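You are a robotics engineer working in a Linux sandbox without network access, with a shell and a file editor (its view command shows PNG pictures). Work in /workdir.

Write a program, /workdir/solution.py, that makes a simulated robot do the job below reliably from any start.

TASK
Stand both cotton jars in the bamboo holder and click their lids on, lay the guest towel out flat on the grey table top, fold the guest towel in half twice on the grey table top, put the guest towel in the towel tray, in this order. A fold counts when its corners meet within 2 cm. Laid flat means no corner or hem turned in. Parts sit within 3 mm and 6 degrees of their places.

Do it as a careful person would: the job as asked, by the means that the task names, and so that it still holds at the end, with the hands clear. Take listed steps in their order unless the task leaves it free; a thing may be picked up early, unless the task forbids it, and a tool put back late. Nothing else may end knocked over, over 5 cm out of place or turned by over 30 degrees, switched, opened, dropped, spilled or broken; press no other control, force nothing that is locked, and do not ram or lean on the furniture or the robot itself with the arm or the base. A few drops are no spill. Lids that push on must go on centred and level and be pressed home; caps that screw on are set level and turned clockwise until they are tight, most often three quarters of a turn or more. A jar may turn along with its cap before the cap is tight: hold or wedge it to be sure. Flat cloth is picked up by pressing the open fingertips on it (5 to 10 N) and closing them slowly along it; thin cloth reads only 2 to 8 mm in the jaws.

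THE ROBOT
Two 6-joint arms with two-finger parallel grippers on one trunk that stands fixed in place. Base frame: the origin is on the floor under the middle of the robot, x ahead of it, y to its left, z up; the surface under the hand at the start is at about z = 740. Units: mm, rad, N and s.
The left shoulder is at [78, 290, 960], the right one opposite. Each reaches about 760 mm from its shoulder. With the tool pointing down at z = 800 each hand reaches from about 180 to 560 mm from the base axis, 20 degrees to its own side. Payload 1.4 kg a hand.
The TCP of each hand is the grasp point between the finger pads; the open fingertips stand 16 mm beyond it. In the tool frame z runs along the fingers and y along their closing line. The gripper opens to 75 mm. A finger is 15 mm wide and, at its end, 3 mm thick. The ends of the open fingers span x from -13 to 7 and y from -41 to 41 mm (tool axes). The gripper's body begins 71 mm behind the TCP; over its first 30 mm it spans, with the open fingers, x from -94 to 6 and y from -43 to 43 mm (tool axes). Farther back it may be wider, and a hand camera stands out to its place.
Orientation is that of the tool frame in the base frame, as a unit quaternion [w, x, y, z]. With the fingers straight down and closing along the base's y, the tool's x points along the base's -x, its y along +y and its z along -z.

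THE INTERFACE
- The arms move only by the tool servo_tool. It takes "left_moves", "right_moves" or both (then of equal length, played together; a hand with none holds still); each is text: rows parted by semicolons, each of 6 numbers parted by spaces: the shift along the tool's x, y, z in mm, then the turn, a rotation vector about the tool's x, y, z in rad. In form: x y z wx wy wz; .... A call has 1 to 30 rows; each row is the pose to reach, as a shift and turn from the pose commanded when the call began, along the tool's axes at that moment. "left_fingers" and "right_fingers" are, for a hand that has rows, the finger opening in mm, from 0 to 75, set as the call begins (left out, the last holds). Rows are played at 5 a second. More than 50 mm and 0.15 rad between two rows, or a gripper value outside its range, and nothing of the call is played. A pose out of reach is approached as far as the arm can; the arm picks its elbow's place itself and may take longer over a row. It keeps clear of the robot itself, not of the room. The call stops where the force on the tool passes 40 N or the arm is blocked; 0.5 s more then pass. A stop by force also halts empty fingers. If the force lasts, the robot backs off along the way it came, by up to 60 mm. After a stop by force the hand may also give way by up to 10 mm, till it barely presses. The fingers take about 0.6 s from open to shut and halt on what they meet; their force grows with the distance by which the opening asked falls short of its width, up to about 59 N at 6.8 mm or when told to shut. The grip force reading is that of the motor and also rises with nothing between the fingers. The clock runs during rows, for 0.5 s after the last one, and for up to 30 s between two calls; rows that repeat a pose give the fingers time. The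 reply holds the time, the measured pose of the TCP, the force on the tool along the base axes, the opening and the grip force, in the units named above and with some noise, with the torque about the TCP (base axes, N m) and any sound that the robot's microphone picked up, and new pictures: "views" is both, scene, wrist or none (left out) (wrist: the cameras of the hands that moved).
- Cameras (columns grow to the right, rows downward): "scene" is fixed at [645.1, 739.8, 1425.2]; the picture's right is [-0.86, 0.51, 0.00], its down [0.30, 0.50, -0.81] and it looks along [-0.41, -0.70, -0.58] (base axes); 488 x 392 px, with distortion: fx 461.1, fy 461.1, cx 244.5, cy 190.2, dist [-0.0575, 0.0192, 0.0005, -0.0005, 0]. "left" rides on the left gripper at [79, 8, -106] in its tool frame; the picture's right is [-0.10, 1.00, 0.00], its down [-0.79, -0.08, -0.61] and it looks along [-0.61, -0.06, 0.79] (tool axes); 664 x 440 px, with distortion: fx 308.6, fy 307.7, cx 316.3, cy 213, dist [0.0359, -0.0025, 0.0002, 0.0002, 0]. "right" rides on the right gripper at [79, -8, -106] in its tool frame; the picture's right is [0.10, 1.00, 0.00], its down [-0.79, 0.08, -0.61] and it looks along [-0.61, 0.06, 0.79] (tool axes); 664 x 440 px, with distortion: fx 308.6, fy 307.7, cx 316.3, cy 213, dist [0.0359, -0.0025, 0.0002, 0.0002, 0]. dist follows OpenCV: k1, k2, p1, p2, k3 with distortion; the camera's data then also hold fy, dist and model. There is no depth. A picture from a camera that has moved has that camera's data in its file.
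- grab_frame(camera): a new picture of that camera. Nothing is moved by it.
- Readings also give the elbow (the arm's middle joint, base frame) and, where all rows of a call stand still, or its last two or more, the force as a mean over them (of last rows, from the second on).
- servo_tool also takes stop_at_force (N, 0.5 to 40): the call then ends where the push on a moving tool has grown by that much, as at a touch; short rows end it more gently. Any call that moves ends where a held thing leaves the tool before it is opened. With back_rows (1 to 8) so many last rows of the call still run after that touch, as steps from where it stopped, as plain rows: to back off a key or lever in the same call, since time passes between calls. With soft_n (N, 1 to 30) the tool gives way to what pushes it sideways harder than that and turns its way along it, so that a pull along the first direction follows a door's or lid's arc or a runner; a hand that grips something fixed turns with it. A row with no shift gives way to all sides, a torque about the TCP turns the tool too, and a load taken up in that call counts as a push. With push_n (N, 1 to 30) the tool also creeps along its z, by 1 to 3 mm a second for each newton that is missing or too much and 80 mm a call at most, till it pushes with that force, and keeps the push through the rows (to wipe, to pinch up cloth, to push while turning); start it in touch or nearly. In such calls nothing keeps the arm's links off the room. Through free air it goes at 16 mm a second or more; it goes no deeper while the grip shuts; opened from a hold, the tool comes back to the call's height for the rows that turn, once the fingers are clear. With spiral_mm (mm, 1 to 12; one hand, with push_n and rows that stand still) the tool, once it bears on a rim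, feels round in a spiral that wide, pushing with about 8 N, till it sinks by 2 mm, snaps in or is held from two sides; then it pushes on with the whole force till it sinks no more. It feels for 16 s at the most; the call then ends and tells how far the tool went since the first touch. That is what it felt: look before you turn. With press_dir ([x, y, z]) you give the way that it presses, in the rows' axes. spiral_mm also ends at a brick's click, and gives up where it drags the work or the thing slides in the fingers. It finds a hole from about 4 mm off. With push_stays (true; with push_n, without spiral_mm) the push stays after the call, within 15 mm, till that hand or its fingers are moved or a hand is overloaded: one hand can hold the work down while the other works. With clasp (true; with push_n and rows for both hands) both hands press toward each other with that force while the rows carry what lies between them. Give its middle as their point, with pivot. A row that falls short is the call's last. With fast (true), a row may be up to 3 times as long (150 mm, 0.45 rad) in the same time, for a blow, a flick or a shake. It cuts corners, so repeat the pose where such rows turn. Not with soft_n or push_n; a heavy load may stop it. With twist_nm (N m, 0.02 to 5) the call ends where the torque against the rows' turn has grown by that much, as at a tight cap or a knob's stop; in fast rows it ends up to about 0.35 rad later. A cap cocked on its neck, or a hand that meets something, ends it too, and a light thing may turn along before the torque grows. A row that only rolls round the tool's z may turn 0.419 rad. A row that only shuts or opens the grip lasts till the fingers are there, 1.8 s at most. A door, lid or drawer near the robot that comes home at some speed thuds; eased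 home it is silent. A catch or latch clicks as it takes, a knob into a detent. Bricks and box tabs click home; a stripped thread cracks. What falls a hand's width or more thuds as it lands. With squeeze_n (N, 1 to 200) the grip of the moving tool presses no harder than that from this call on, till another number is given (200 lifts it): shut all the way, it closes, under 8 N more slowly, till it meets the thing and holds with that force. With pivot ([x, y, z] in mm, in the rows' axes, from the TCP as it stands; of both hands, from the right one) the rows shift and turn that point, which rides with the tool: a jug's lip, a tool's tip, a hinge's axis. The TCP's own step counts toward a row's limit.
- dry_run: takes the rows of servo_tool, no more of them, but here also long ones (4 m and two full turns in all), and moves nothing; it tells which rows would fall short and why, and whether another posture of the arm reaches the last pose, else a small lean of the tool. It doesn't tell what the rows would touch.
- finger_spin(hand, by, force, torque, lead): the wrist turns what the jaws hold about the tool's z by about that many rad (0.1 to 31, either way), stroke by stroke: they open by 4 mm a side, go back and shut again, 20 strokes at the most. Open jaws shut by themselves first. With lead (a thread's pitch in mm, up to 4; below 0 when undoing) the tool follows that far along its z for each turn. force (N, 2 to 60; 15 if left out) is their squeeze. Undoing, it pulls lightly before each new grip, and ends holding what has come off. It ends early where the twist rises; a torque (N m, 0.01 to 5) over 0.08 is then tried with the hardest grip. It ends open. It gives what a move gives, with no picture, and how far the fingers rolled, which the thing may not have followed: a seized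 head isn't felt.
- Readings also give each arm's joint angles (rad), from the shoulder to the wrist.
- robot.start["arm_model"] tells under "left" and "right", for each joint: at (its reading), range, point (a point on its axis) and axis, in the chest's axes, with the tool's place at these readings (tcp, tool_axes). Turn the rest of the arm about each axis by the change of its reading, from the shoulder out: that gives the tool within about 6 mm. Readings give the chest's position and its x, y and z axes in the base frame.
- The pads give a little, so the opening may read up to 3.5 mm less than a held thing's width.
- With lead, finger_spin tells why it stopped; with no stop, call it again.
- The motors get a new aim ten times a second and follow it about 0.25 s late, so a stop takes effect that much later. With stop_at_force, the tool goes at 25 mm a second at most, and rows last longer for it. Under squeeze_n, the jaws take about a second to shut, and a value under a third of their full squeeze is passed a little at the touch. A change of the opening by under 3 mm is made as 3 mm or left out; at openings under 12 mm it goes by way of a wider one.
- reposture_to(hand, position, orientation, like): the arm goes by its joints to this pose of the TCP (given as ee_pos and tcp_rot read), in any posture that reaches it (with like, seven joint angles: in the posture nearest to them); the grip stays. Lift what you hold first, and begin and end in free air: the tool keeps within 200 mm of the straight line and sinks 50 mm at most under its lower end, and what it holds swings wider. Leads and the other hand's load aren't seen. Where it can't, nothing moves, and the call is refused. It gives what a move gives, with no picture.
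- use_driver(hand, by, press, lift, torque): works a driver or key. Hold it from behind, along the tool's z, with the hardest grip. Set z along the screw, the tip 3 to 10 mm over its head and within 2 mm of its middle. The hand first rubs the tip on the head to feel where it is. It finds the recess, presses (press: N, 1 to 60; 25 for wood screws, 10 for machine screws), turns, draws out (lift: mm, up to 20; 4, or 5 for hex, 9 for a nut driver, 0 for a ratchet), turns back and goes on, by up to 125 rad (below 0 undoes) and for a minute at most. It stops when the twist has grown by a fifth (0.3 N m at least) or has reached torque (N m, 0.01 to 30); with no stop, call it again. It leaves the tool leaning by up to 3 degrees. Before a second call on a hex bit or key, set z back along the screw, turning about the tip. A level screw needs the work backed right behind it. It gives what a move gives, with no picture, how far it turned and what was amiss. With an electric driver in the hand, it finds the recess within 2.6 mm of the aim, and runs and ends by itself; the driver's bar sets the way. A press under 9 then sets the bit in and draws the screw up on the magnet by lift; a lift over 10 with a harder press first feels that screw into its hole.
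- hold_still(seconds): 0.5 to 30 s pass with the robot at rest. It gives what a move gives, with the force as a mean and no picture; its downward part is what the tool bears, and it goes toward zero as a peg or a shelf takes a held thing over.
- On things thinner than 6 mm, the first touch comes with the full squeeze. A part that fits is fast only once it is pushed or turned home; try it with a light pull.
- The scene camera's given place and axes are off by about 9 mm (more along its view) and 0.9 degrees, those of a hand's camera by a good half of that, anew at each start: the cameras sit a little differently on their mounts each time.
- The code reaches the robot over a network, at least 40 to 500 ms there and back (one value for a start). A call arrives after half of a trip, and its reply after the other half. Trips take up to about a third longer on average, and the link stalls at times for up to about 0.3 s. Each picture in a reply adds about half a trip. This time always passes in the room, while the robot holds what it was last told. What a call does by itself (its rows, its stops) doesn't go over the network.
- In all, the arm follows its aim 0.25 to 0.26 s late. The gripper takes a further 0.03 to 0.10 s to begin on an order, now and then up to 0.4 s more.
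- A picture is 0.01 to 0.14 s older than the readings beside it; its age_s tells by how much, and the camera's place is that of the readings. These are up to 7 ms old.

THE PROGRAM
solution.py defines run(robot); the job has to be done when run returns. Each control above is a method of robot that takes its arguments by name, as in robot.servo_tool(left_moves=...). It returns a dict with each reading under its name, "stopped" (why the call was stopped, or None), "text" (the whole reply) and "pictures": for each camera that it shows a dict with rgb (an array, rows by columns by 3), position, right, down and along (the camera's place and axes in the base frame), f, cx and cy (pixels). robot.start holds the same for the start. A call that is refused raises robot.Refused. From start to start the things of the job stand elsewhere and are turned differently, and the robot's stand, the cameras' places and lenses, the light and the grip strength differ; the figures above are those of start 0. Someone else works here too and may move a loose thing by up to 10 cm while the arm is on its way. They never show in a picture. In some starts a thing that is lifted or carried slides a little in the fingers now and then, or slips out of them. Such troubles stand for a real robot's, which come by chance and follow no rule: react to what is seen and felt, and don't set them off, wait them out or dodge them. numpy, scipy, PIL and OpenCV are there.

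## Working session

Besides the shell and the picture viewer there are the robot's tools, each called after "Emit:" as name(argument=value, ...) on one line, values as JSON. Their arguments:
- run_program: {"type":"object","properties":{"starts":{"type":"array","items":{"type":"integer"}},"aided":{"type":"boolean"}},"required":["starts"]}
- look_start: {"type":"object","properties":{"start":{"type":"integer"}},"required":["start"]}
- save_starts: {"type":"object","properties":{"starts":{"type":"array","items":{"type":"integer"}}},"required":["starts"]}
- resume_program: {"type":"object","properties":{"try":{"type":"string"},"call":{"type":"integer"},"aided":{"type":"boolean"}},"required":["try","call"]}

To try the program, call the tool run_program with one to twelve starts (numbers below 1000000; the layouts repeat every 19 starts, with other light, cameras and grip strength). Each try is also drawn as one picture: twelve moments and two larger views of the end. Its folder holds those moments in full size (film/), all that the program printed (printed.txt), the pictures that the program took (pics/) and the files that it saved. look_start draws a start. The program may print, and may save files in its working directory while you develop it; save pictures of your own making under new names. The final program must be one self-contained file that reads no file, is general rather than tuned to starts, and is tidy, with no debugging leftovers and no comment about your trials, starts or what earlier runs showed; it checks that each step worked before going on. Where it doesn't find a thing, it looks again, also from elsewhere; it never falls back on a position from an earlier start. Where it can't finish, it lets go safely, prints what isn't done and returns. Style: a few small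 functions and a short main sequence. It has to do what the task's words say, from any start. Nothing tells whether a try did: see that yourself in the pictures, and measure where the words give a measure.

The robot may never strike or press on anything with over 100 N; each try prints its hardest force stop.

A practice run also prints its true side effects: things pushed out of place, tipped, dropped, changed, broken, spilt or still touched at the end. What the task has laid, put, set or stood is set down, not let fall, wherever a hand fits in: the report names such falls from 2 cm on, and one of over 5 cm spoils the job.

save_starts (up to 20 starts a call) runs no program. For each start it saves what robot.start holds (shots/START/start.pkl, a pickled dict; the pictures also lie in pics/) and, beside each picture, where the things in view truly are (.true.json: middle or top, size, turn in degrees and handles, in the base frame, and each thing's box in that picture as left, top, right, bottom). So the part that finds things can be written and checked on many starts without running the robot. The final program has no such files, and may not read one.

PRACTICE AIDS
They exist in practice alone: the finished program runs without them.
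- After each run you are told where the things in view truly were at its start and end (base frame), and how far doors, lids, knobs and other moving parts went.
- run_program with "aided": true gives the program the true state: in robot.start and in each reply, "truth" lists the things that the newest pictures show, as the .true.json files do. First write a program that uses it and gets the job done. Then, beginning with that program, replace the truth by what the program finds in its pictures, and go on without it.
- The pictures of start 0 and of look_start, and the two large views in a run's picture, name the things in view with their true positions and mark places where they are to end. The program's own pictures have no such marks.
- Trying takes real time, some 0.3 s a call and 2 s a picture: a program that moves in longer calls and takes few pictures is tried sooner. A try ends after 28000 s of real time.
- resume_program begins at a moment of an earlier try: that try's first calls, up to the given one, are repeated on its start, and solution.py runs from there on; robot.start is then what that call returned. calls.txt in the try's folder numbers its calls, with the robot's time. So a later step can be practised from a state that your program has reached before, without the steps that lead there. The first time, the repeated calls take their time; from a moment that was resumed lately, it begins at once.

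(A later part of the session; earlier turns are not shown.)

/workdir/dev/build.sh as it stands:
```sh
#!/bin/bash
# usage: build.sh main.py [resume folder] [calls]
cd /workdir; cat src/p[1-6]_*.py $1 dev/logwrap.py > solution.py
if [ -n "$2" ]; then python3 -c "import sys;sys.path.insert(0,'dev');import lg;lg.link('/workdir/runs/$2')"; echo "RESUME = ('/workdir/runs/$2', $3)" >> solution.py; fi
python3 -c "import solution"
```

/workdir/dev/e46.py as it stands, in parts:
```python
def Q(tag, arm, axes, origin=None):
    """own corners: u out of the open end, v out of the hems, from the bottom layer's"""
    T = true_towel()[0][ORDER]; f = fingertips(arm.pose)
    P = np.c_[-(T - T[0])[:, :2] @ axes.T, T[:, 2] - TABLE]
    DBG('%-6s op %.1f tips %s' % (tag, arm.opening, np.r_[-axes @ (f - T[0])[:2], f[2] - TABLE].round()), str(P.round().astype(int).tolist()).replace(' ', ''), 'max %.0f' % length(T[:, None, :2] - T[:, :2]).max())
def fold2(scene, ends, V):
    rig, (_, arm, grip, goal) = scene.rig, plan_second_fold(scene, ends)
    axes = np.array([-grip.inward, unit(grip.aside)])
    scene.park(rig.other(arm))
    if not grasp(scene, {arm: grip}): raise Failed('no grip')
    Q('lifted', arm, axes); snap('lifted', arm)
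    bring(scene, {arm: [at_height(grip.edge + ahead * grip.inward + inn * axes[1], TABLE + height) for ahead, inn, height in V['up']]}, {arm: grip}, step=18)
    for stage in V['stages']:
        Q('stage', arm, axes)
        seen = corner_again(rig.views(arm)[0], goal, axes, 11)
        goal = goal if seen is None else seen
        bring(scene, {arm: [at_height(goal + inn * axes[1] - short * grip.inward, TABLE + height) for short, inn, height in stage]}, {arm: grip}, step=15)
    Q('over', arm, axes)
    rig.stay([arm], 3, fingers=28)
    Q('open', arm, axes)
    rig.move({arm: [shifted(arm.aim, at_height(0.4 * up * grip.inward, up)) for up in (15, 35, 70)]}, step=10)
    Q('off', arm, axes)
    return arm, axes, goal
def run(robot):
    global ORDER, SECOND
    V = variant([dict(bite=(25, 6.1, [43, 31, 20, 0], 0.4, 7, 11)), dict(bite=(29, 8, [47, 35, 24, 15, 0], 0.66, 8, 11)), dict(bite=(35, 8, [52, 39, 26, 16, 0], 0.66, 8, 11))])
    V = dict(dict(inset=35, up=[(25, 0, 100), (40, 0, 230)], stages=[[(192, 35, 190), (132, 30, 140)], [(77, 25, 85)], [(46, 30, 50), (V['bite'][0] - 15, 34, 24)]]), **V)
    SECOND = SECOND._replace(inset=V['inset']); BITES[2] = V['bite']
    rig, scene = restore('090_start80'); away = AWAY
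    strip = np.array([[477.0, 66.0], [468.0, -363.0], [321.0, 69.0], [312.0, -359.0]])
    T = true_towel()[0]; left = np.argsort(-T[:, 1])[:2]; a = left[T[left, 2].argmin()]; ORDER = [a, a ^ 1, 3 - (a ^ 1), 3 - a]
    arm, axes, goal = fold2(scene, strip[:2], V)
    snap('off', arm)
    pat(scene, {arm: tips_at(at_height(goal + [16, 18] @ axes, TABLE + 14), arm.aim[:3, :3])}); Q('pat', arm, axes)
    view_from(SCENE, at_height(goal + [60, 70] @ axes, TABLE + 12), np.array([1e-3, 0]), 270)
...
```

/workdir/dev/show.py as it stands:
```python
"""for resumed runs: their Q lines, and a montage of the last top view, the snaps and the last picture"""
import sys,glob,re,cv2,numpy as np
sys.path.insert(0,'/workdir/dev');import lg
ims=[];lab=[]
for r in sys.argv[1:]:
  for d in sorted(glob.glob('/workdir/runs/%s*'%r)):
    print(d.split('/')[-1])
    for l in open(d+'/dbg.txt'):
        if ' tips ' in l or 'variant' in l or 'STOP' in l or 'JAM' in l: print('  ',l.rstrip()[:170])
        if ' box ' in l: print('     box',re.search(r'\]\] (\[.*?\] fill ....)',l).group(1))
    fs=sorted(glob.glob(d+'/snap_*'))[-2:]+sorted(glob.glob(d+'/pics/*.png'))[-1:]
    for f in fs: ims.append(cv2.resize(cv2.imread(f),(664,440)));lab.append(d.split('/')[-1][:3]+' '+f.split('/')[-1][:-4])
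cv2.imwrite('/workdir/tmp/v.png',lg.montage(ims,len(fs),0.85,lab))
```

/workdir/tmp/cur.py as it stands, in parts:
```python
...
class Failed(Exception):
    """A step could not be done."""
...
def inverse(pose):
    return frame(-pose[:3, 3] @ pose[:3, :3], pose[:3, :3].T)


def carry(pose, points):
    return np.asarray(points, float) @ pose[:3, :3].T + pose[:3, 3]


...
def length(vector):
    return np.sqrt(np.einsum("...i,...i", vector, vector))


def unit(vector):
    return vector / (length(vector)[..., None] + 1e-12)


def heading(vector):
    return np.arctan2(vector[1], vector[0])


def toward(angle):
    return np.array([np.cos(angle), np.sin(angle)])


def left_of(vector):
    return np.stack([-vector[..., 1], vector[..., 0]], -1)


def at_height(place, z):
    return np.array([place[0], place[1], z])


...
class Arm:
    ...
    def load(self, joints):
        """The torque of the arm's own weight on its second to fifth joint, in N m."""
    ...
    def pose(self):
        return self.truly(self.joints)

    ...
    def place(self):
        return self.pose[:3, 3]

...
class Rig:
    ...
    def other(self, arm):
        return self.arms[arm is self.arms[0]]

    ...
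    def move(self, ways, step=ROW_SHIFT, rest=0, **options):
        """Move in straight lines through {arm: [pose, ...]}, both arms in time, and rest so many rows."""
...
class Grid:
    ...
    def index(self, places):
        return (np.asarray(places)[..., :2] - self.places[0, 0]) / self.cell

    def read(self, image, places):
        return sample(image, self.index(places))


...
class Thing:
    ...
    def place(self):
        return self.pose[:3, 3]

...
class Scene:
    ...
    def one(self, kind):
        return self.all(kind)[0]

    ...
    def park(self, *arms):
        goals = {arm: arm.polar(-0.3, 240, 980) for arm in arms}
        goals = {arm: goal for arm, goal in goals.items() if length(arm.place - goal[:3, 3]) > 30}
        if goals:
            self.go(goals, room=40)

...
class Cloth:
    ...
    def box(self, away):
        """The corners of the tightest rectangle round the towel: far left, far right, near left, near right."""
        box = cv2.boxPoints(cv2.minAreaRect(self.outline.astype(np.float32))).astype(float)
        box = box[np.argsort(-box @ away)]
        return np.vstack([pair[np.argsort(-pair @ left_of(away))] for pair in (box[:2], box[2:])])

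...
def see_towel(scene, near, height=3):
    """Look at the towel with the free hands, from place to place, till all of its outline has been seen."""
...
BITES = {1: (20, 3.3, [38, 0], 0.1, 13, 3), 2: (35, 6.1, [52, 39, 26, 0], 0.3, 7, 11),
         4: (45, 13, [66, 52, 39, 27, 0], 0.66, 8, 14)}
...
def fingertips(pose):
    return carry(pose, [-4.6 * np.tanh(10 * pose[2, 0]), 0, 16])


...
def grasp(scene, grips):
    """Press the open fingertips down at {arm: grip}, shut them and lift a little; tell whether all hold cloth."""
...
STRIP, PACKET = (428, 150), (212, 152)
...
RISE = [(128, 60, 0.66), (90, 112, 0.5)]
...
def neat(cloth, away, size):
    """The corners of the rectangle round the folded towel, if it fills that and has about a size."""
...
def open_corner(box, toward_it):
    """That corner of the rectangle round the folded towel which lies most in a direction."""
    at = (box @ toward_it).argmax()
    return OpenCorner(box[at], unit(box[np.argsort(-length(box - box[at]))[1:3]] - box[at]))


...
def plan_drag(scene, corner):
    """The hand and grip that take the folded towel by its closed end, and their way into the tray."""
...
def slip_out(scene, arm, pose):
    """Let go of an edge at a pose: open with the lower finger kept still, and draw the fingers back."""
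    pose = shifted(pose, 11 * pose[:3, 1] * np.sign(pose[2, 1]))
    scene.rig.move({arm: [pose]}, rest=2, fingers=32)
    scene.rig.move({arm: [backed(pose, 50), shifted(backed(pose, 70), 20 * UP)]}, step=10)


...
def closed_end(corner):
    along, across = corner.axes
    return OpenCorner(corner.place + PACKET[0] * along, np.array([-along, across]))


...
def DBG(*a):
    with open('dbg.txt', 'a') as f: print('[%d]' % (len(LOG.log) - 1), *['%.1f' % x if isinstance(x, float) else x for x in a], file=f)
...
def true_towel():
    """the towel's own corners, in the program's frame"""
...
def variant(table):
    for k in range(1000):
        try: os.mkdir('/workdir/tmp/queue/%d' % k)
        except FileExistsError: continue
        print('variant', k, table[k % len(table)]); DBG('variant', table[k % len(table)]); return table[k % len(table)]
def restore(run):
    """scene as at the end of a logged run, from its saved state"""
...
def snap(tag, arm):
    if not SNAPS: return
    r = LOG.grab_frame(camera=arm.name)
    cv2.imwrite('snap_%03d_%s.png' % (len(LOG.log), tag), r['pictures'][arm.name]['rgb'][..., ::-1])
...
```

```bash
cd /workdir; python3 dev/show.py 093 094 095 | grep -v stage
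```

```text
093_start80
   [0] variant {'bite': (25, 6.1, [43, 31, 20, 0], 0.4, 7, 11)}
   [8] lifted op 4.2 tips [-388.  -37.   27.] [[0,0,4],[10,-4,10],[-393,-5,42],[-397,-12,24]] max 407
   [16] over   op 4.2 tips [-27. -34.  25.] [[0,0,3],[8,-6,11],[-27,3,41],[-34,-4,32]] max 42
   [17] open   op 28.2 tips [-25. -35.  23.] [[0,0,3],[8,-6,9],[-13,0,38],[-32,-6,33]] max 40
   [18] off    op 28.2 tips [  4. -33.  94.] [[0,0,3],[9,-6,8],[2,2,14],[-10,-4,23]] max 19
   [24] pat    op 0.0 tips [-30. -18.  84.] [[0,0,3],[9,-6,8],[3,2,14],[-8,-3,23]] max 17
094_start80
   [0] variant {'bite': (29, 8, [47, 35, 24, 15, 0], 0.66, 8, 11)}
   [9] lifted op 4.2 tips [-379.  -37.   28.] [[0,0,4],[10,-4,10],[-386,-2,38],[-388,-11,25]] max 398
   [17] over   op 4.2 tips [-28. -36.  27.] [[0,0,3],[8,-5,11],[-28,1,37],[-39,-10,35]] max 47
   [18] open   op 28.2 tips [-28. -36.  27.] [[0,0,3],[9,-6,8],[-15,2,38],[-31,-9,40]] max 40
   [19] off    op 28.2 tips [  2. -36.  95.] [[0,0,3],[9,-6,8],[7,-5,15],[-13,-11,32]] max 23
   [25] pat    op 0.0 tips [-29. -17.  84.] [[0,0,3],[8,-5,8],[6,-4,15],[-11,-10,29]] max 20
095_start80
   [0] variant {'bite': (35, 8, [52, 39, 26, 16, 0], 0.66, 8, 11)}
   [9] lifted op 4.2 tips [-373.  -38.   27.] [[0,0,4],[9,-3,10],[-381,-5,38],[-383,-14,24]] max 392
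   [17] over   op 4.2 tips [-26. -35.  27.] [[0,0,3],[8,-4,10],[-28,1,39],[-32,-9,32]] max 40
   [18] open   op 28.2 tips [-25. -35.  25.] [[0,0,3],[8,-5,9],[-12,2,35],[-24,-6,35]] max 32
   [19] off    op 28.2 tips [  3. -34.  95.] [[0,0,3],[8,-5,8],[6,-3,15],[-14,-7,29]] max 22
   [25] pat    op 0.0 tips [-21. -16.  82.] [[0,0,3],[8,-5,8],[6,-3,15],[-14,-6,27]] max 22
```

View /workdir/tmp/v.png

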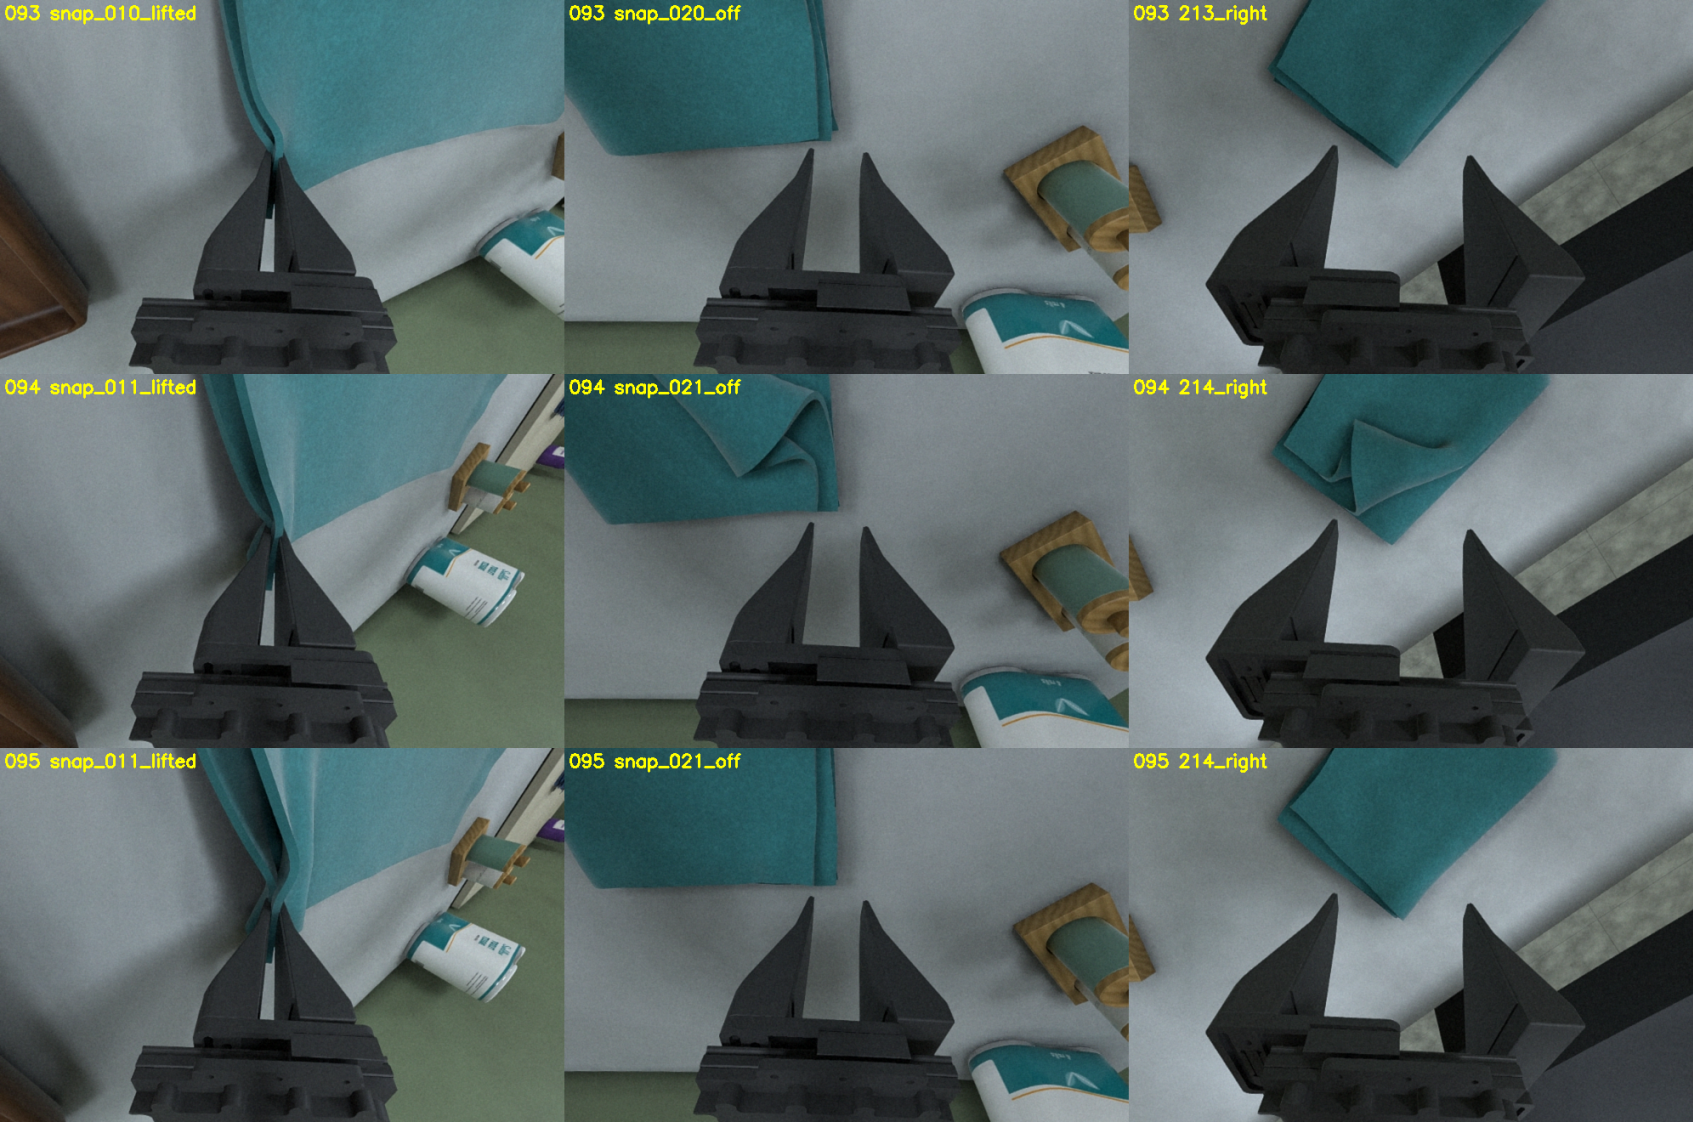

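```bash
cd /workdir; python3 - <<'EOF'
s=open('dev/e46.py').read()
a=s.index('def run(robot)')
s=s[:a]+'''def drag(scene, corner):
    rig = scene.rig
    _, arm, grip, way = plan_drag(scene, closed_end(corner))
    scene.park(rig.other(arm))
    axes = corner.axes
    if not grasp(scene, {arm: grip}): raise Failed('no grip')
    Q('bitten', arm, axes)
    y0 = heading(arm.pose[:2, 1])
    for k in (0, 1, 3, 4, 5, 7, 10, 13):
        rig.move({arm: way[drag.k:k + 1]}, step=12); drag.k = k + 1
        T = true_towel()[0][ORDER]
        a = heading(T[0] - fingertips(arm.pose)) - np.arcsin(70 / length((T[0] - fingertips(arm.pose))[:2]))* SIGN
        Q('way%d' % k, arm, np.array([-toward(a), -SIGN * left_of(toward(a))]))
        if k in (1, 4, 10): snap('way%d' % k, arm)
    slip_out(scene, arm, way[-1])
    cloth = see_towel(scene, scene.one('tray').place[:2], 18)
    outward = unit(scene.one('tray').place - fingertips(way[-1]))[:2]
    corner = open_corner(cloth.box(outward), outward - left_of(outward))
    Q('end', arm, corner.axes); neat(cloth, outward, PACKET)
    DBG(" tips middle", carry(inverse(scene.one('tray').pose), at_height(cloth.box(outward).mean(0), 0))[:2], "turn", np.degrees(np.arcsin(corner.axes[0] @ scene.one('tray').pose[:2, 0])))
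drag.k = 0; SIGN = -1
def run(robot):
    global ORDER, SECOND, PIVOT, SINK, RISE, OVER
    V = variant([dict(inset=55, bite=25), dict(inset=45, bite=22, spine=(35, 13, [56, 43, 31, 22, 0], 0.66, 8, 14)), dict(inset=70, bite=25, rise=[(128, 60, 0.66), (70, 135, 0.3)])])
    n, b = V['inset'], V['bite']
    V = dict(V, up=[(25, 0, 100), (40, 0, 230)], stages=[[(192, n, 190), (132, n - 4, 140)], [(77, n - 6, 85)], [(36, n - 4, 50), (b - 23, n - 3, 24)]])
    SECOND = SECOND._replace(inset=n); BITES[2] = (b, 6.1, [b + 18, b + 6, b - 5, 0], 0.4, 7, 11)
    PIVOT, SINK, OVER = 75, [(90, 118, 0.5), (122, 66, 0.66), (138, 28, 0.66)], 0.3
    BITES[4] = V.get('spine', BITES[4]); RISE = V.get('rise', RISE)
    rig, scene = restore('090_start80'); away = AWAY
    strip = np.array([[477.0, 66.0], [468.0, -363.0], [321.0, 69.0], [312.0, -359.0]])
    T = true_towel()[0]; left = np.argsort(-T[:, 1])[:2]; a = left[T[left, 2].argmin()]; ORDER = [a, a ^ 1, 3 - (a ^ 1), 3 - a]
    arm, axes, goal = fold2(scene, strip[:2], V)
    cloth = see_towel(scene, strip.mean(0), 12); neat(cloth, away, PACKET)
    drag(scene, open_corner(cloth.box(away), away + left_of(away)))
AWAY = np.array([1., 0])
'''
s=s.replace("; snap('lifted', arm)","")
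open('dev/e46.py','w').write(s)
EOF
sed -i "s/\[-2:\]+sorted/[-3:]+sorted/" dev/show.py; dev/build.sh dev/e46.py; rm -rf tmp/queue; mkdir tmp/queue
```

```text
(no output)
```

Emit:
resume_program(try="090_start80", call=151, aided=true)

```text
start 80: the program ran to its end; ended at 525 s after 48 calls; force stops 0; side effects: none; picture: runs/096_start80/film.png
truly, at the start (base frame, mm): bamboo holder middle [536.0, 234.0, 750.0], turned 49.0 degrees; cotton bud jar middle [436.0, 80.0, 775.0], turned -23.0 degrees; cotton pad jar middle [416.0, -7.0, 775.0], turned 83.0 degrees; bamboo lid middle [277.0, 77.0, 754.0], turned -22.0 degrees; bamboo lid middle [291.0, 166.0, 754.0], turned 78.0 degrees; guest towel middle [448.0, -186.0, 758.0], its own corners [[393.0, -193.0, 743.0], [462.0, -296.0, 743.0], [579.0, -62.0, 743.0], [335.0, -179.0, 771.0]], 32% lying open; grey table top top [538.0, -200.0, 740.0], turned -90.0 degrees; tray top [388.0, -575.0, 746.0], turned -90.0 degrees; towel tray middle [388.0, -575.0, 752.0], turned -90.0 degrees
truly, at the end (base frame, mm): bamboo holder middle [536.0, 235.0, 750.0], turned 49.0 degrees; cotton bud jar middle [563.0, 267.0, 783.0], turned 3.0 degrees; cotton pad jar middle [507.0, 202.0, 783.0], turned 111.0 degrees; bamboo lid middle [563.0, 267.0, 826.0], turned 35.0 degrees; bamboo lid middle [507.0, 202.0, 826.0], turned 95.0 degrees; guest towel middle [377.0, -572.0, 758.0], its own corners [[492.0, -623.0, 754.0], [486.0, -627.0, 749.0], [477.0, -624.0, 772.0], [491.0, -622.0, 761.0]], 26% lying open; grey table top top [538.0, -200.0, 740.0], turned -90.0 degrees; tray top [388.0, -575.0, 746.0], turned -90.0 degrees; towel tray middle [388.0, -575.0, 752.0], turned -90.0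 degrees
variant 0 {'inset': 55, 'bite': 25}
calls 49 clock 524.3 real 229
```

Emit:
resume_program(try="090_start80", call=151, aided=true)

```text
start 80: the program ran to its end; ended at 525 s after 48 calls; force stops 0; side effects: none; picture: runs/097_start80/film.png
truly, at the start (base frame, mm): bamboo holder middle [536.0, 234.0, 750.0], turned 49.0 degrees; cotton bud jar middle [436.0, 80.0, 775.0], turned -23.0 degrees; cotton pad jar middle [416.0, -7.0, 775.0], turned 83.0 degrees; bamboo lid middle [277.0, 77.0, 754.0], turned -22.0 degrees; bamboo lid middle [291.0, 166.0, 754.0], turned 78.0 degrees; guest towel middle [448.0, -186.0, 758.0], its own corners [[393.0, -193.0, 743.0], [462.0, -296.0, 743.0], [579.0, -62.0, 743.0], [335.0, -179.0, 771.0]], 32% lying open; grey table top top [538.0, -200.0, 740.0], turned -90.0 degrees; tray top [388.0, -575.0, 746.0], turned -90.0 degrees; towel tray middle [388.0, -575.0, 752.0], turned -90.0 degrees
truly, at the end (base frame, mm): bamboo holder middle [536.0, 235.0, 750.0], turned 49.0 degrees; cotton bud jar middle [563.0, 267.0, 783.0], turned 3.0 degrees; cotton pad jar middle [507.0, 202.0, 783.0], turned 111.0 degrees; bamboo lid middle [563.0, 267.0, 826.0], turned 35.0 degrees; bamboo lid middle [507.0, 202.0, 826.0], turned 95.0 degrees; guest towel middle [375.0, -579.0, 758.0], its own corners [[495.0, -611.0, 754.0], [488.0, -618.0, 749.0], [486.0, -616.0, 773.0], [498.0, -615.0, 760.0]], 26% lying open; grey table top top [538.0, -200.0, 740.0], turned -90.0 degrees; tray top [388.0, -575.0, 746.0], turned -90.0 degrees; towel tray middle [388.0, -575.0, 752.0], turned -90.0 degrees
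variant 1 {'inset': 45, 'bite': 22, 'spine': (35, 13, [56, 43, 31, 22, 0], 0.66, 8, 14)}
calls 49 clock 524.7 real 224
```

Emit:
resume_program(try="090_start80", call=151, aided=true)

```text
start 80: the program ran to its end; ended at 521 s after 46 calls; force stops 0; side effects: none; picture: runs/098_start80/film.png
truly, at the start (base frame, mm): bamboo holder middle [536.0, 234.0, 750.0], turned 49.0 degrees; cotton bud jar middle [436.0, 80.0, 775.0], turned -23.0 degrees; cotton pad jar middle [416.0, -7.0, 775.0], turned 83.0 degrees; bamboo lid middle [277.0, 77.0, 754.0], turned -22.0 degrees; bamboo lid middle [291.0, 166.0, 754.0], turned 78.0 degrees; guest towel middle [448.0, -186.0, 758.0], its own corners [[393.0, -193.0, 743.0], [462.0, -296.0, 743.0], [579.0, -62.0, 743.0], [335.0, -179.0, 771.0]], 32% lying open; grey table top top [538.0, -200.0, 740.0], turned -90.0 degrees; tray top [388.0, -575.0, 746.0], turned -90.0 degrees; towel tray middle [388.0, -575.0, 752.0], turned -90.0 degrees
truly, at the end (base frame, mm): bamboo holder middle [536.0, 235.0, 750.0], turned 49.0 degrees; cotton bud jar middle [563.0, 267.0, 783.0], turned 3.0 degrees; cotton pad jar middle [507.0, 202.0, 783.0], turned 111.0 degrees; bamboo lid middle [563.0, 267.0, 826.0], turned 35.0 degrees; bamboo lid middle [507.0, 202.0, 826.0], turned 95.0 degrees; guest towel middle [373.0, -569.0, 758.0], its own corners [[474.0, -639.0, 754.0], [470.0, -641.0, 749.0], [452.0, -641.0, 772.0], [476.0, -636.0, 760.0]], 27% lying open; grey table top top [538.0, -200.0, 740.0], turned -90.0 degrees; tray top [388.0, -575.0, 746.0], turned -90.0 degrees; towel tray middle [388.0, -575.0, 752.0], turned -90.0 degrees
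variant 2 {'inset': 70, 'bite': 25, 'rise': [(128, 60, 0.66), (70, 135, 0.3)]}
calls 47 clock 521.0 real 234
```

```bash
cd /workdir; python3 dev/show.py 096 097 098 | grep -v stage
```

```text
096_start80
   [0] variant {'inset': 55, 'bite': 25}
   [8] lifted op 4.5 tips [-385.  -55.   26.] [[0,0,4],[9,-4,10],[-388,-2,31],[-403,-14,15]] max 412
   [15] over   op 4.5 tips [-20. -58.  24.] [[0,0,3],[8,-4,13],[-13,-5,36],[-24,-14,35]] max 34
   [16] open   op 28.5 tips [-20. -57.  24.] [[0,0,4],[9,-4,9],[-5,-6,42],[-15,-12,39]] max 25
   [17] off    op 28.5 tips [  9. -55.  93.] [[0,0,3],[9,-4,8],[10,-4,16],[-6,-10,26]] max 17
     box [217.9 154. ] fill 0.94
   [29] bitten op 18.3 tips [-160.  -78.   29.] [[0,0,3],[9,-4,8],[9,-5,16],[-8,-11,27]] max 18
   [30] way0   op 18.3 tips [-143.  -70.   59.] [[0,0,3],[9,-4,8],[9,-5,16],[-9,-11,27]] max 18
   [31] way1   op 18.3 tips [-105.  -70.  110.] [[0,0,3],[9,-5,8],[9,-6,16],[-8,-10,27]] max 17
   [33] way3   op 18.3 tips [-116.  -70.  113.] [[0,0,3],[9,-5,8],[9,-6,16],[-7,-9,25]] max 16
   [34] way4   op 18.6 tips [-119.  -70.  113.] [[0,0,3],[9,-4,8],[8,-5,16],[-7,-9,26]] max 17
   [36] way5   op 17.7 tips [-131.  -70.  110.] [[0,0,21],[4,-3,24],[5,-7,32],[-8,-11,45]] max 14
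   [37] way7   op 10.5 tips [-117.  -70.  110.] [[0,0,21],[4,-1,29],[4,0,35],[-7,2,38]] max 11
   [38] way10  op 9.6 tips [-114.  -70.  111.] [[0,0,10],[6,-4,16],[4,-7,22],[-8,-4,34]] max 14
   [40] way13  op 9.6 tips [-152.  -70.   30.] [[0,0,9],[5,-3,14],[5,-5,21],[-9,-4,32]] max 14
   [48] end    op 75.0 tips [-161. -178.  218.] [[0,0,9],[7,-3,14],[6,-4,21],[-8,-5,32]] max 15
     box [211.9 153. ] fill 0.94
   [48]  tips middle [ 1.4 11.1] turn -10.6
097_start80
   [0] variant {'inset': 45, 'bite': 22, 'spine': (35, 13, [56, 43, 31, 22, 0], 0.66, 8, 14)}
   [8] lifted op 4.2 tips [-389.  -46.   27.] [[0,0,4],[10,-4,10],[-386,-5,41],[-397,-12,24]] max 407
   [15] over   op 4.2 tips [-16. -44.  26.] [[0,0,3],[9,-6,10],[-12,1,35],[-20,-8,34]] max 29
   [16] open   op 28.2 tips [-15. -44.  23.] [[0,0,3],[9,-5,9],[-1,1,31],[-8,-7,33]] max 17
   [17] off    op 28.2 tips [ 13. -43.  94.] [[0,0,3],[8,-6,8],[6,2,14],[-3,-7,27]] max 13
     box [213.6 158. ] fill 0.96
   [29] bitten op 8.1 tips [-171.  -72.   29.] [[0,0,3],[8,-4,8],[6,3,14],[-2,-6,27]] max 12
   [30] way0   op 8.1 tips [-141.  -70.   59.] [[0,0,3],[9,-4,8],[6,3,14],[-2,-6,27]] max 12
   [31] way1   op 8.1 tips [-100.  -70.  111.] [[0,0,3],[9,-4,8],[6,3,14],[-2,-6,27]] max 12
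   [33] way3   op 8.1 tips [-122.  -70.  114.] [[0,0,3],[9,-4,8],[6,3,14],[-3,-5,27]] max 12
   [34] way4   op 7.8 tips [-122.  -70.  115.] [[0,0,3],[9,-5,8],[6,3,14],[-3,-6,27]] max 13
   [36] way5   op 7.5 tips [-127.  -70.  114.] [[0,0,12],[8,-6,17],[8,1,23],[1,-8,40]] max 11
   [37] way7   op 6.9 tips [-121.  -70.  113.] [[0,0,9],[8,-7,14],[10,-5,19],[0,-6,37]] max 11
   [38] way10  op 6.6 tips [-112.  -70.  113.] [[0,0,9],[7,-8,14],[10,-4,20],[0,-5,35]] max 11
   [40] way13  op 6.6 tips [-156.  -70.   30.] [[0,0,9],[8,-6,14],[9,-1,20],[-1,-2,34]] max 10
   [48] end    op 75.0 tips [-168. -173.  218.] [[0,0,9],[9,-4,14],[10,0,20],[-1,-3,33]] max 12
     box [214.4 155.5] fill 0.94
   [48]  tips middle [-6.3 12.9] turn -18.4
098_start80
   [0] variant {'inset': 70, 'bite': 25, 'rise': [(128, 60, 0.66), (70, 135, 0.3)]}
   [8] lifted op 4.2 tips [-385.  -71.   26.] [[0,0,4],[9,-4,10],[-393,-4,25],[-409,-16,9]] max 419
   [15] over   op 4.5 tips [-13. -74.  25.] [[0,0,3],[9,-3,8],[0,-6,25],[-14,-16,33]] max 26
   [16] open   op 28.5 tips [-13. -73.  23.] [[0,0,3],[10,-4,8],[3,-3,22],[-10,-14,27]] max 22
   [17] off    op 28.5 tips [ 16. -72.  92.] [[0,0,3],[10,-4,8],[5,-2,15],[-9,-12,26]] max 21
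     box [218.2 153.9] fill 0.94
   [29] bitten op 11.7 tips [-162.  -75.   29.] [[0,0,3],[10,-5,8],[5,-3,14],[-11,-11,27]] max 22
   [30] way0   op 11.7 tips [-145.  -70.   59.] [[0,0,3],[9,-5,8],[5,-4,14],[-11,-11,27]] max 22
   [31] way1   op 11.1 tips [-87. -70. 137.] [[0,0,3],[8,-4,8],[5,-4,14],[-10,-8,21]] max 19
   [33] way3   op 10.8 tips [-91. -70. 135.] [[0,0,3],[9,-4,8],[6,-4,14],[-13,-2,22]] max 22
   [34] way4   op 9.9 tips [-92. -70. 136.] [[0,0,3],[8,-5,8],[5,-4,14],[-14,-1,22]] max 23
   [36] way5   op 9.0 tips [-114.  -70.  136.] [[0,0,18],[3,-4,23],[3,-7,29],[-14,-4,48]] max 17
   [37] way7   op 9.0 tips [-99. -70. 133.] [[0,0,28],[0,-2,34],[-1,-3,40],[-18,9,48]] max 21
   [38] way10  op 9.0 tips [-90. -70. 134.] [[0,0,9],[4,-3,14],[4,-6,20],[-19,4,30]] max 25
   [40] way13  op 8.7 tips [-143.  -70.   30.] [[0,0,9],[4,-2,14],[5,-5,20],[-19,-1,32]] max 25
   [46] end    op 75.0 tips [-162. -170.  218.] [[0,0,9],[4,-2,14],[6,-5,20],[-18,0,32]] max 25
     box [215.8 156.3] fill 0.93
   [46]  tips middle [ 5.3 13.1] turn 1.0
```

View /workdir/tmp/v.png

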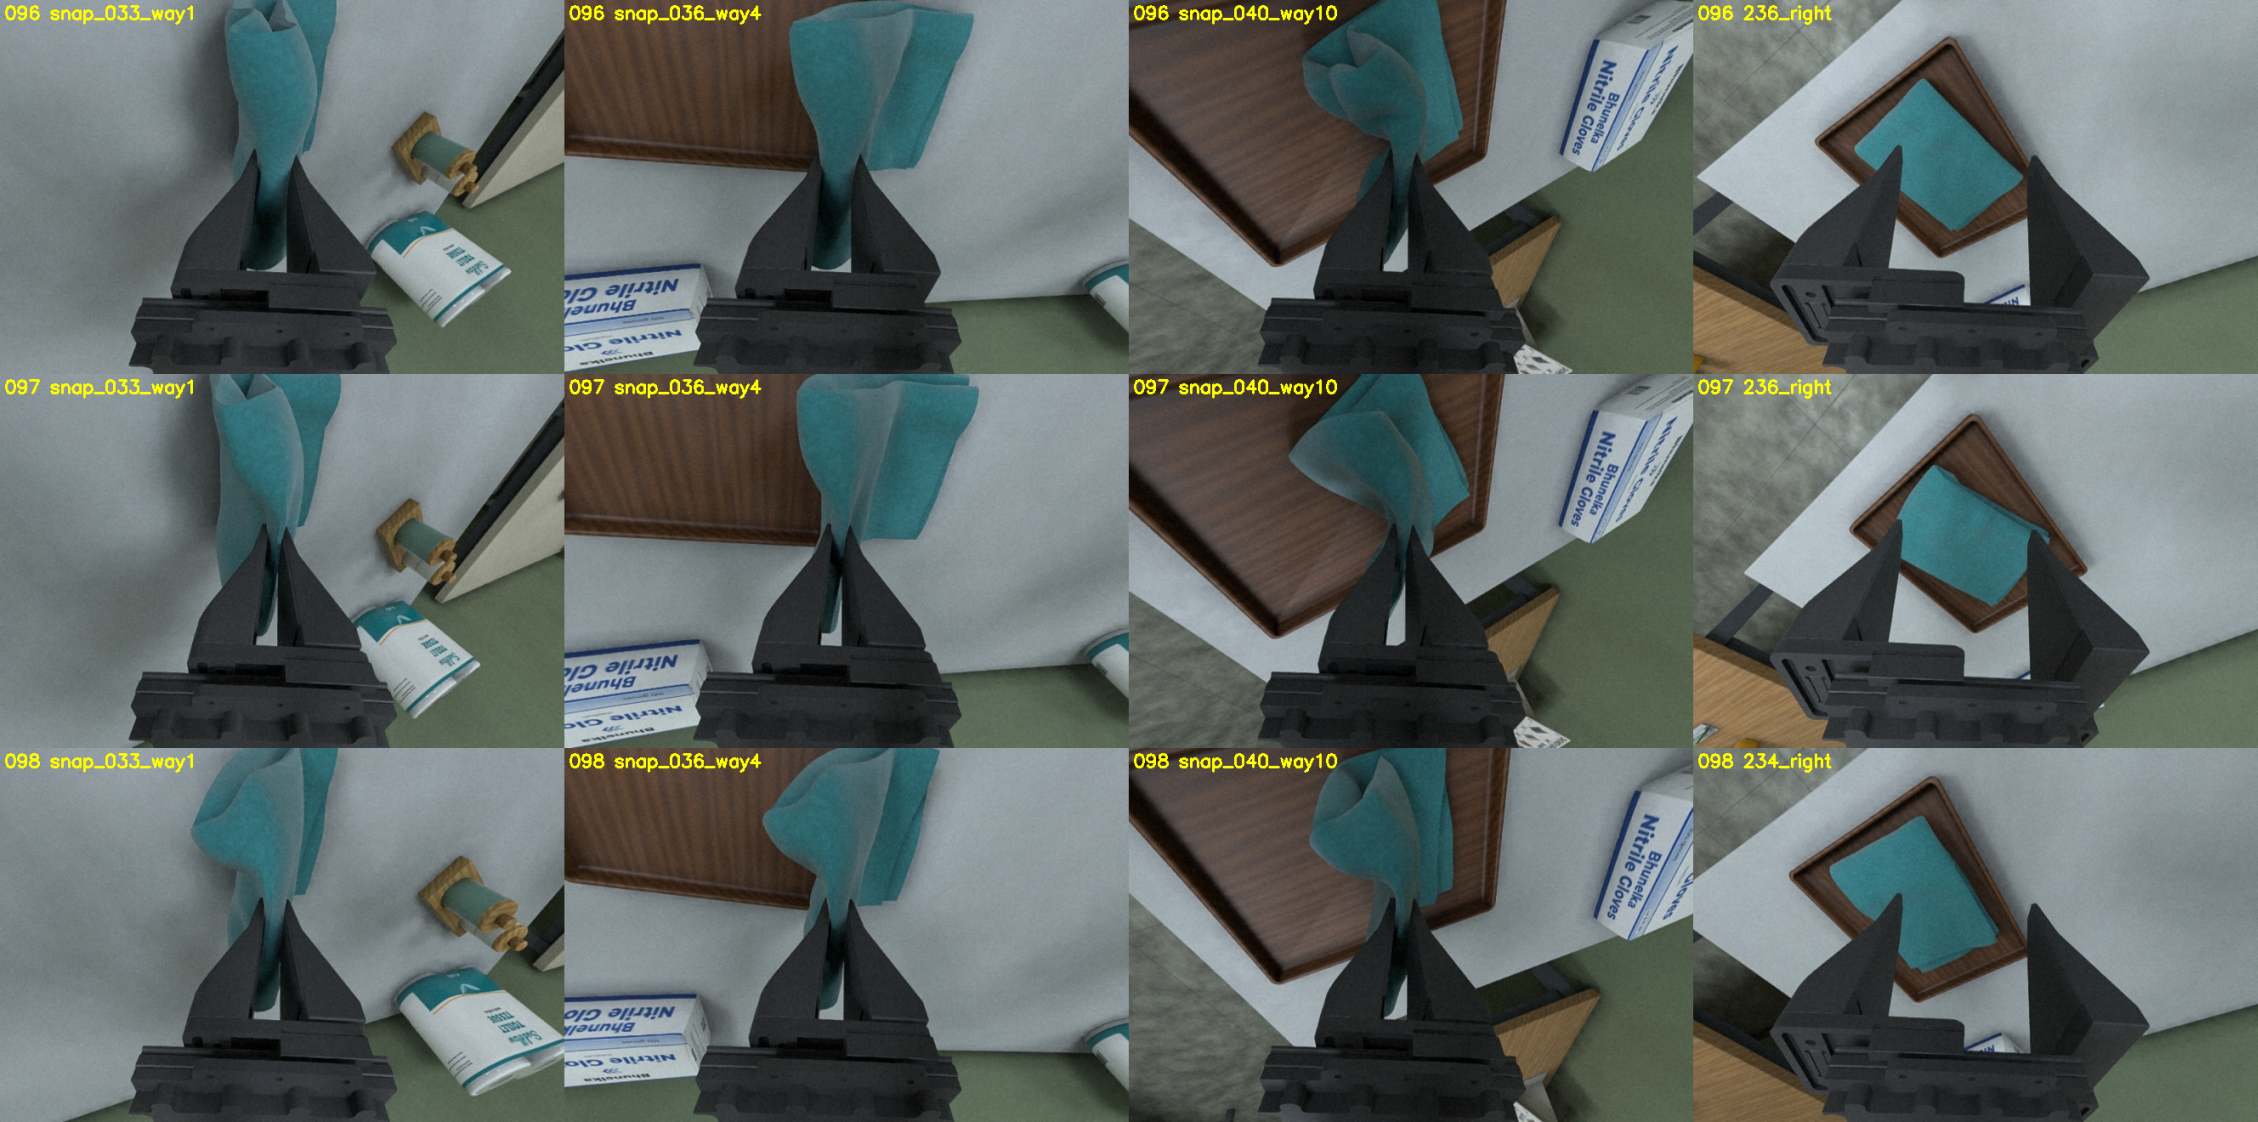

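```bash
cd /workdir; cat > tmp/t73.py <<'EOF'
import sys,pickle,numpy as np
L=pickle.load(open('runs/%s/log.pkl'%sys.argv[1],'rb'));last={}
for k,(n,a,r) in enumerate(L):
    for t in r.get('truth') or []:
        if t['name'] in ('towel tray','bamboo holder'):
            c=np.r_[t['centre'][:2],t.get('turn',t.get('yaw',0)) or 0]
            if t['name'] not in last or np.abs(c-last[t['name']]).max()>3: print(k,t['name'],c,'L',np.round(r['left_ee_pos']),'R',np.round(r['right_ee_pos']),r['right_opening'],r['stopped']);last[t['name']]=c
EOF
python3 tmp/t73.py 090_start88; grep -n "" runs/090_start88/dbg.txt | sed -n '120,200p' | cut -c1-150
```

```text
0 bamboo holder [433. 368. 116.] L [180. 532. 966.] R [274.  18. 967.] 75.1 None
0 towel tray [ 388. -325.  -90.] L [180. 532. 966.] R [274.  18. 967.] 75.1 None
91 bamboo holder [440. 409. 117.] L [458. 376. 792.] R [ 299. -374.  980.] 75.1 None
386 towel tray [ 399. -321.  -91.] L [422. 138. 757.] R [ 522. -206.  781.] 0.0 None
400 towel tray [ 406. -320.  -92.] L [415. 140. 757.] R [ 520. -203.  781.] 0.0 None
401 towel tray [ 411. -317.  -93.] L [419. 138. 781.] R [ 537. -195.  787.] 0.0 None
411 towel tray [ 420. -313.  -94.] L [404. 138. 759.] R [ 516. -197.  781.] 0.0 None
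422 towel tray [ 434. -306.  -96.] L [389. 135. 757.] R [ 516. -195.  782.] 0.0 None
423 towel tray [ 440. -303.  -97.] L [391. 134. 780.] R [ 535. -188.  788.] 0.0 None
433 towel tray [ 447. -300.  -98.] L [384. 135. 759.] R [ 514. -190.  782.] 0.0 None
434 towel tray [ 453. -297.  -99.] L [384. 134. 780.] R [ 532. -182.  786.] 0.0 None
436 towel tray [ 447. -305.  -98.] L [386. 136. 785.] R [ 535. -180.  787.] 50.0 None
446 bamboo holder [433. 374. 116.] L [447. 332. 792.] R [ 297. -372.  981.] 75.1 None
120:[224] CLOSE right place [ 457.2 -337.2  752. ] dir [0.1 0. ] off [ 1.1  3.  99.9] cam [459.31825, -329.72226, 1006.08558, 2.72018, -0.35321, -0.03
121:[226] CLOSE right place [ 335.  -355.2  752. ] dir [0.1 0. ] off [ 1.4  2.9 99.9] cam [341.20362, -347.03642, 1040.08022, 2.70391, -0.50701, -0.07
122:[226] box [[414.0, -211.0], [491.0, -347.0], [231.0, -316.0], [308.0, -451.0]] [211.4 155.6] fill 0.88 REL [[1,11,20],[-12,-3,26],[0,0,9],[-1,7,15
123:[226] SUCCESS
124:[226] station 8.4 [430.  65.] 0.0
125:[231] lifted right tilt 0 rest 5 op 7.8 [[485,-329,776],[470,-350,767],[487,-347,750],[486,-342,756]] 0.23 r[438,-332,775]
126:[234] trailed 6.3 [[433,-125,816],[430,-144,822],[506,100,743],[433,125,769]] 0.34 r[392,-149,832]
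127:[236] seen 1 views [[433,-125,816],[430,-144,822],[506,100,743],[433,125,769]] 0.34
128:[241] lifted left tilt 0 rest 3 op 3.3 [[434,-125,817],[430,-144,823],[480,64,760],[436,133,758]] 0.35 l[468,72,763]
129:[246] taut 334.6 [3.3, 6.3] [[243,-46,1069],[253,-63,1054],[235,229,1057],[232,119,804]] 0.17 l[217,236,1053] r[221,-99,1053]
130:[249] released [[600,-80,758],[593,-121,765],[575,243,743],[401,133,743]] 0.55
131:[254] seen 3 views [[600,-80,758],[593,-121,765],[575,243,743],[401,133,743]] 0.55
132:[254] box [[595.0, 244.0], [611.0, -119.0], [354.0, 234.0], [370.0, -129.0]] [363.1 241. ] fill 0.74 REL [[25,-323,18],[18,-364,25],[0,0,3],[-173,
133:[254] ROUND 0 share 0.54 hem False
134:[260] lifted right tilt 18 rest 3 op 10.0 [[599,-71,792],[581,-85,763],[584,225,743],[404,131,743]] 0.53 r[566,-90,762]
135:[265] released [[602,-81,769],[589,-128,753],[584,225,743],[404,131,743]] 0.56
136:[270] lifted right tilt 18 rest 4 op 6.3 [[595,-76,790],[588,-110,767],[584,225,743],[404,131,743]] 0.54 r[567,-91,764]
137:[272] trailed 5.5 [[421,-132,847],[398,-169,867],[327,151,750],[328,52,743]] 0.34 r[391,-150,833]
138:[274] seen 1 views [[421,-132,847],[398,-169,867],[327,151,750],[328,52,743]] 0.34
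139:[279] lifted left tilt 0 rest 3 op 6.7 [[423,-131,848],[397,-172,869],[345,161,746],[337,61,743]] 0.3 l[403,113,764]
140:[283] taut 329.2 [6.7, 5.2] [[241,-65,1079],[223,-146,1034],[164,219,1018],[237,180,911]] 0.21 l[217,234,1053] r[220,-96,1053]
141:[286] released [[577,-125,755],[561,-65,743],[485,264,745],[497,169,743]] 0.35
142:[288] seen 2 views [[577,-125,755],[561,-65,743],[485,264,745],[497,169,743]] 0.35
143:[288] box [[615.0, 259.0], [587.0, -126.0], [467.0, 270.0], [439.0, -115.0]] [385.8 148.8] fill 0.75 REL [[16,-59,15],[0,0,3],[-76,329,5],[-65,234
144:[288] ROUND 1 share 0.36 hem False
145:[294] lifted right tilt 18 rest 2 op 3.7 [[560,-98,775],[568,-78,743],[489,259,746],[497,163,743]] 0.35 r[556,-101,765]
146:[296] trailed 3.3 [[395,-148,841],[317,60,767],[406,255,743],[386,45,743]] 0.42 r[391,-152,834]
147:[298] seen 1 views [[395,-148,841],[317,60,767],[406,255,743],[386,45,743]] 0.42
148:[303] lifted left tilt 0 rest 2 op 4.1 [[395,-148,841],[325,68,774],[405,219,748],[390,60,743]] 0.39 l[389,215,766]
149:[308] taut 471.3 [4.1, 3.7] [[226,-161,1065],[225,-4,877],[236,309,1041],[195,137,883]] 0.2 l[214,302,1053] r[221,-169,1053]
150:[311] released [[503,-167,748],[409,-6,751],[566,335,743],[394,137,751]] 0.48
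151:[313] seen 2 views [[503,-167,748],[409,-6,751],[566,335,743],[394,137,751]] 0.48
152:[313] box [[607.0, 329.0], [577.0, -171.0], [412.0, 340.0], [383.0, -159.0]] [499.9 194.6] fill 0.60 REL [[-63,-502,8],[-157,-341,11],[0,0,3],[-17
153:[313] ROUND 2 share 0.49 hem False
154:[313] peak [395.2 135.2] 2.3 shows 0.099
155:[313] peak [409.8  -8.1] 3.0 shows 0.019
156:[318] lifted left tilt 0 rest 1 op 4.4 right tilt 12 rest 5 op 8.1 [[499,-150,762],[419,-26,751],[576,316,743],[403,137,759]] 0.43 l[442,140,763] 
157:[323] released [[486,-164,746],[414,-24,751],[578,316,743],[402,137,759]] 0.46
158:[328] lifted right tilt 12 rest 7 op 7.0 [[508,-161,748],[411,-22,751],[578,316,743],[401,137,759]] 0.44 r[537,-99,767]
159:[332] taut 302.8 [4.4, 6.7] [[198,-80,988],[234,-74,850],[256,235,817],[186,215,1039]] 0.18 l[219,221,1054] r[222,-82,1054]
160:[335] released [[489,-90,762],[390,-57,748],[343,221,743],[519,218,757]] 0.66
161:[337] seen 2 views [[488,-89,763],[390,-57,748],[343,221,743],[519,218,757]] 0.66
162:[337] box [[592.0, 264.0], [647.0, -115.0], [343.0, 227.0], [399.0, -152.0]] [383.  251.2] fill 0.85 REL [[145,-310,23],[47,-278,8],[0,0,3],[176,-
163:[337] ROUND 3 share 0.68 hem [[345.0, 219.0], [426.0, -116.0]]
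164:[339] aim left [ 0.3 -2.2] corner [344.8 219. ]
165:[339] aim right [10.1 -9.3] corner [ 426.4 -116.4]
166:[343] lifted left tilt 5 rest 2 op 3.0 right tilt 5 rest 3 op 3.0 [[491,-94,763],[405,-63,762],[361,225,765],[519,218,757]] 0.62 l[364,213,765] r[
167:[344] hanging lengths [260, 260] [[239,35,798],[210,-51,1042],[214,238,1049],[246,252,791]] 0.14 l[215,224,1050] r[213,-94,1050]
168:[347] released [[321,40,743],[584,-64,758],[604,222,743],[314,254,752]] 0.77
169:[352] seen 3 views [[321,40,743],[584,-64,758],[604,222,743],[314,254,752]] 0.77
170:[352] box [[633.0, 216.0], [586.0, -117.0], [311.0, 262.0], [264.0, -72.0]] [336.6 325. ] fill 0.86 REL [[0,0,3],[263,-104,18],[282,182,3],[-8,214
171:[352] ROUND 4 share 0.79 hem False
172:[357] lifted left tilt 12 rest 0 op 4.4 [[323,43,743],[591,-58,755],[600,196,750],[318,257,752]] 0.76 l[571,192,765]
173:[359] trailed 4.1 [[348,-133,743],[459,84,743],[413,288,812],[394,174,743]] 0.55 l[391,281,836]
174:[363] seen 2 views [[348,-133,743],[459,84,743],[413,287,812],[394,174,743]] 0.55
175:[368] lifted right tilt 0 rest 4 op 5.5 [[340,-132,777],[461,79,743],[413,287,811],[396,169,743]] 0.51 r[350,-94,764]
176:[373] taut 467.5 [4.4, 5.5] [[214,-205,1058],[220,-21,917],[246,311,1038],[205,141,875]] 0.22 l[216,300,1053] r[219,-167,1055]
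177:[376] released [[536,-218,743],[434,-53,748],[598,257,743],[393,143,749]] 0.58
178:[381] seen 3 views [[536,-218,743],[434,-53,748],[598,257,743],[393,143,749]] 0.58
179:[381] box [[623.0, 260.0], [725.0, -178.0], [382.0, 205.0], [484.0, -234.0]] [450.  247.3] fill 0.63 REL [[0,0,3],[-102,165,8],[62,476,3],[-142,36
180:[381] ROUND 5 share 0.59 hem [[397.0, 142.0], [520.0, -200.0]]
181:[383] aim left [ 0.6 -1.3] corner [396.5 141.6]
182:[383] aim right [-14.4   0.1] corner [ 519.6 -200.1]
183:[387] lifted left tilt 5 rest 0 op 2.6 right tilt 5 rest 23 op 0.0 [[542,-217,747],[424,-55,747],[596,253,743],[406,145,776]] 0.57 l[417,138,763] 
184:[390] released [[538,-217,746],[428,-52,747],[597,256,743],[384,149,751]] 0.59
185:[395] seen 3 views [[538,-217,746],[428,-52,747],[597,256,743],[384,149,751]] 0.59
186:[395] box [[624.0, 262.0], [728.0, -176.0], [379.0, 204.0], [483.0, -234.0]] [450.8 251.7] fill 0.63 REL [[-59,-473,6],[-169,-309,7],[0,0,3],[-213
187:[395] ROUND 6 share 0.60 hem [[392.0, 149.0], [518.0, -199.0]]
188:[397] aim left [ 1.1 -2.9] corner [391.9 149.5]
189:[397] aim right [-15.2  -1.1] corner [ 518.  -198.7]
190:[401] lifted left tilt 5 rest 1 op 2.6 right tilt 5 rest 23 op 0.0 [[532,-215,743],[419,-56,747],[594,251,743],[396,150,782]] 0.58 l[411,142,766] 
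191:[404] released [[529,-215,743],[419,-58,747],[595,252,743],[363,142,751]] 0.61
192:[406] seen 2 views [[529,-215,743],[419,-58,747],[595,252,743],[363,142,751]] 0.61
193:[406] box [[621.0, 265.0], [752.0, -148.0], [365.0, 183.0], [496.0, -230.0]] [433.5 269.1] fill 0.64 REL [[0,0,3],[-111,158,7],[65,467,3],[-166,35
194:[406] ROUND 7 share 0.63 hem [[375.0, 145.0], [519.0, -198.0]]
195:[408] aim left [ 0. -2.] corner [375.1 144.9]
196:[408] aim right [-10.5  -3.2] corner [ 518.8 -197.8]
197:[412] lifted left tilt 5 rest 1 op 2.6 right tilt 5 rest 23 op 0.0 [[518,-217,744],[409,-58,747],[593,247,743],[377,144,777]] 0.61 l[396,140,766] 
198:[415] released [[518,-217,743],[409,-60,747],[596,248,743],[346,139,751]] 0.63
199:[417] seen 2 views [[518,-217,743],[409,-60,747],[596,248,743],[346,139,751]] 0.63
200:[417] box [[616.0, 265.0], [766.0, -128.0], [354.0, 166.0], [504.0, -228.0]] [421.1 280.2] fill 0.65 REL [[0,0,3],[-109,157,7],[78,465,3],[-172,35
```

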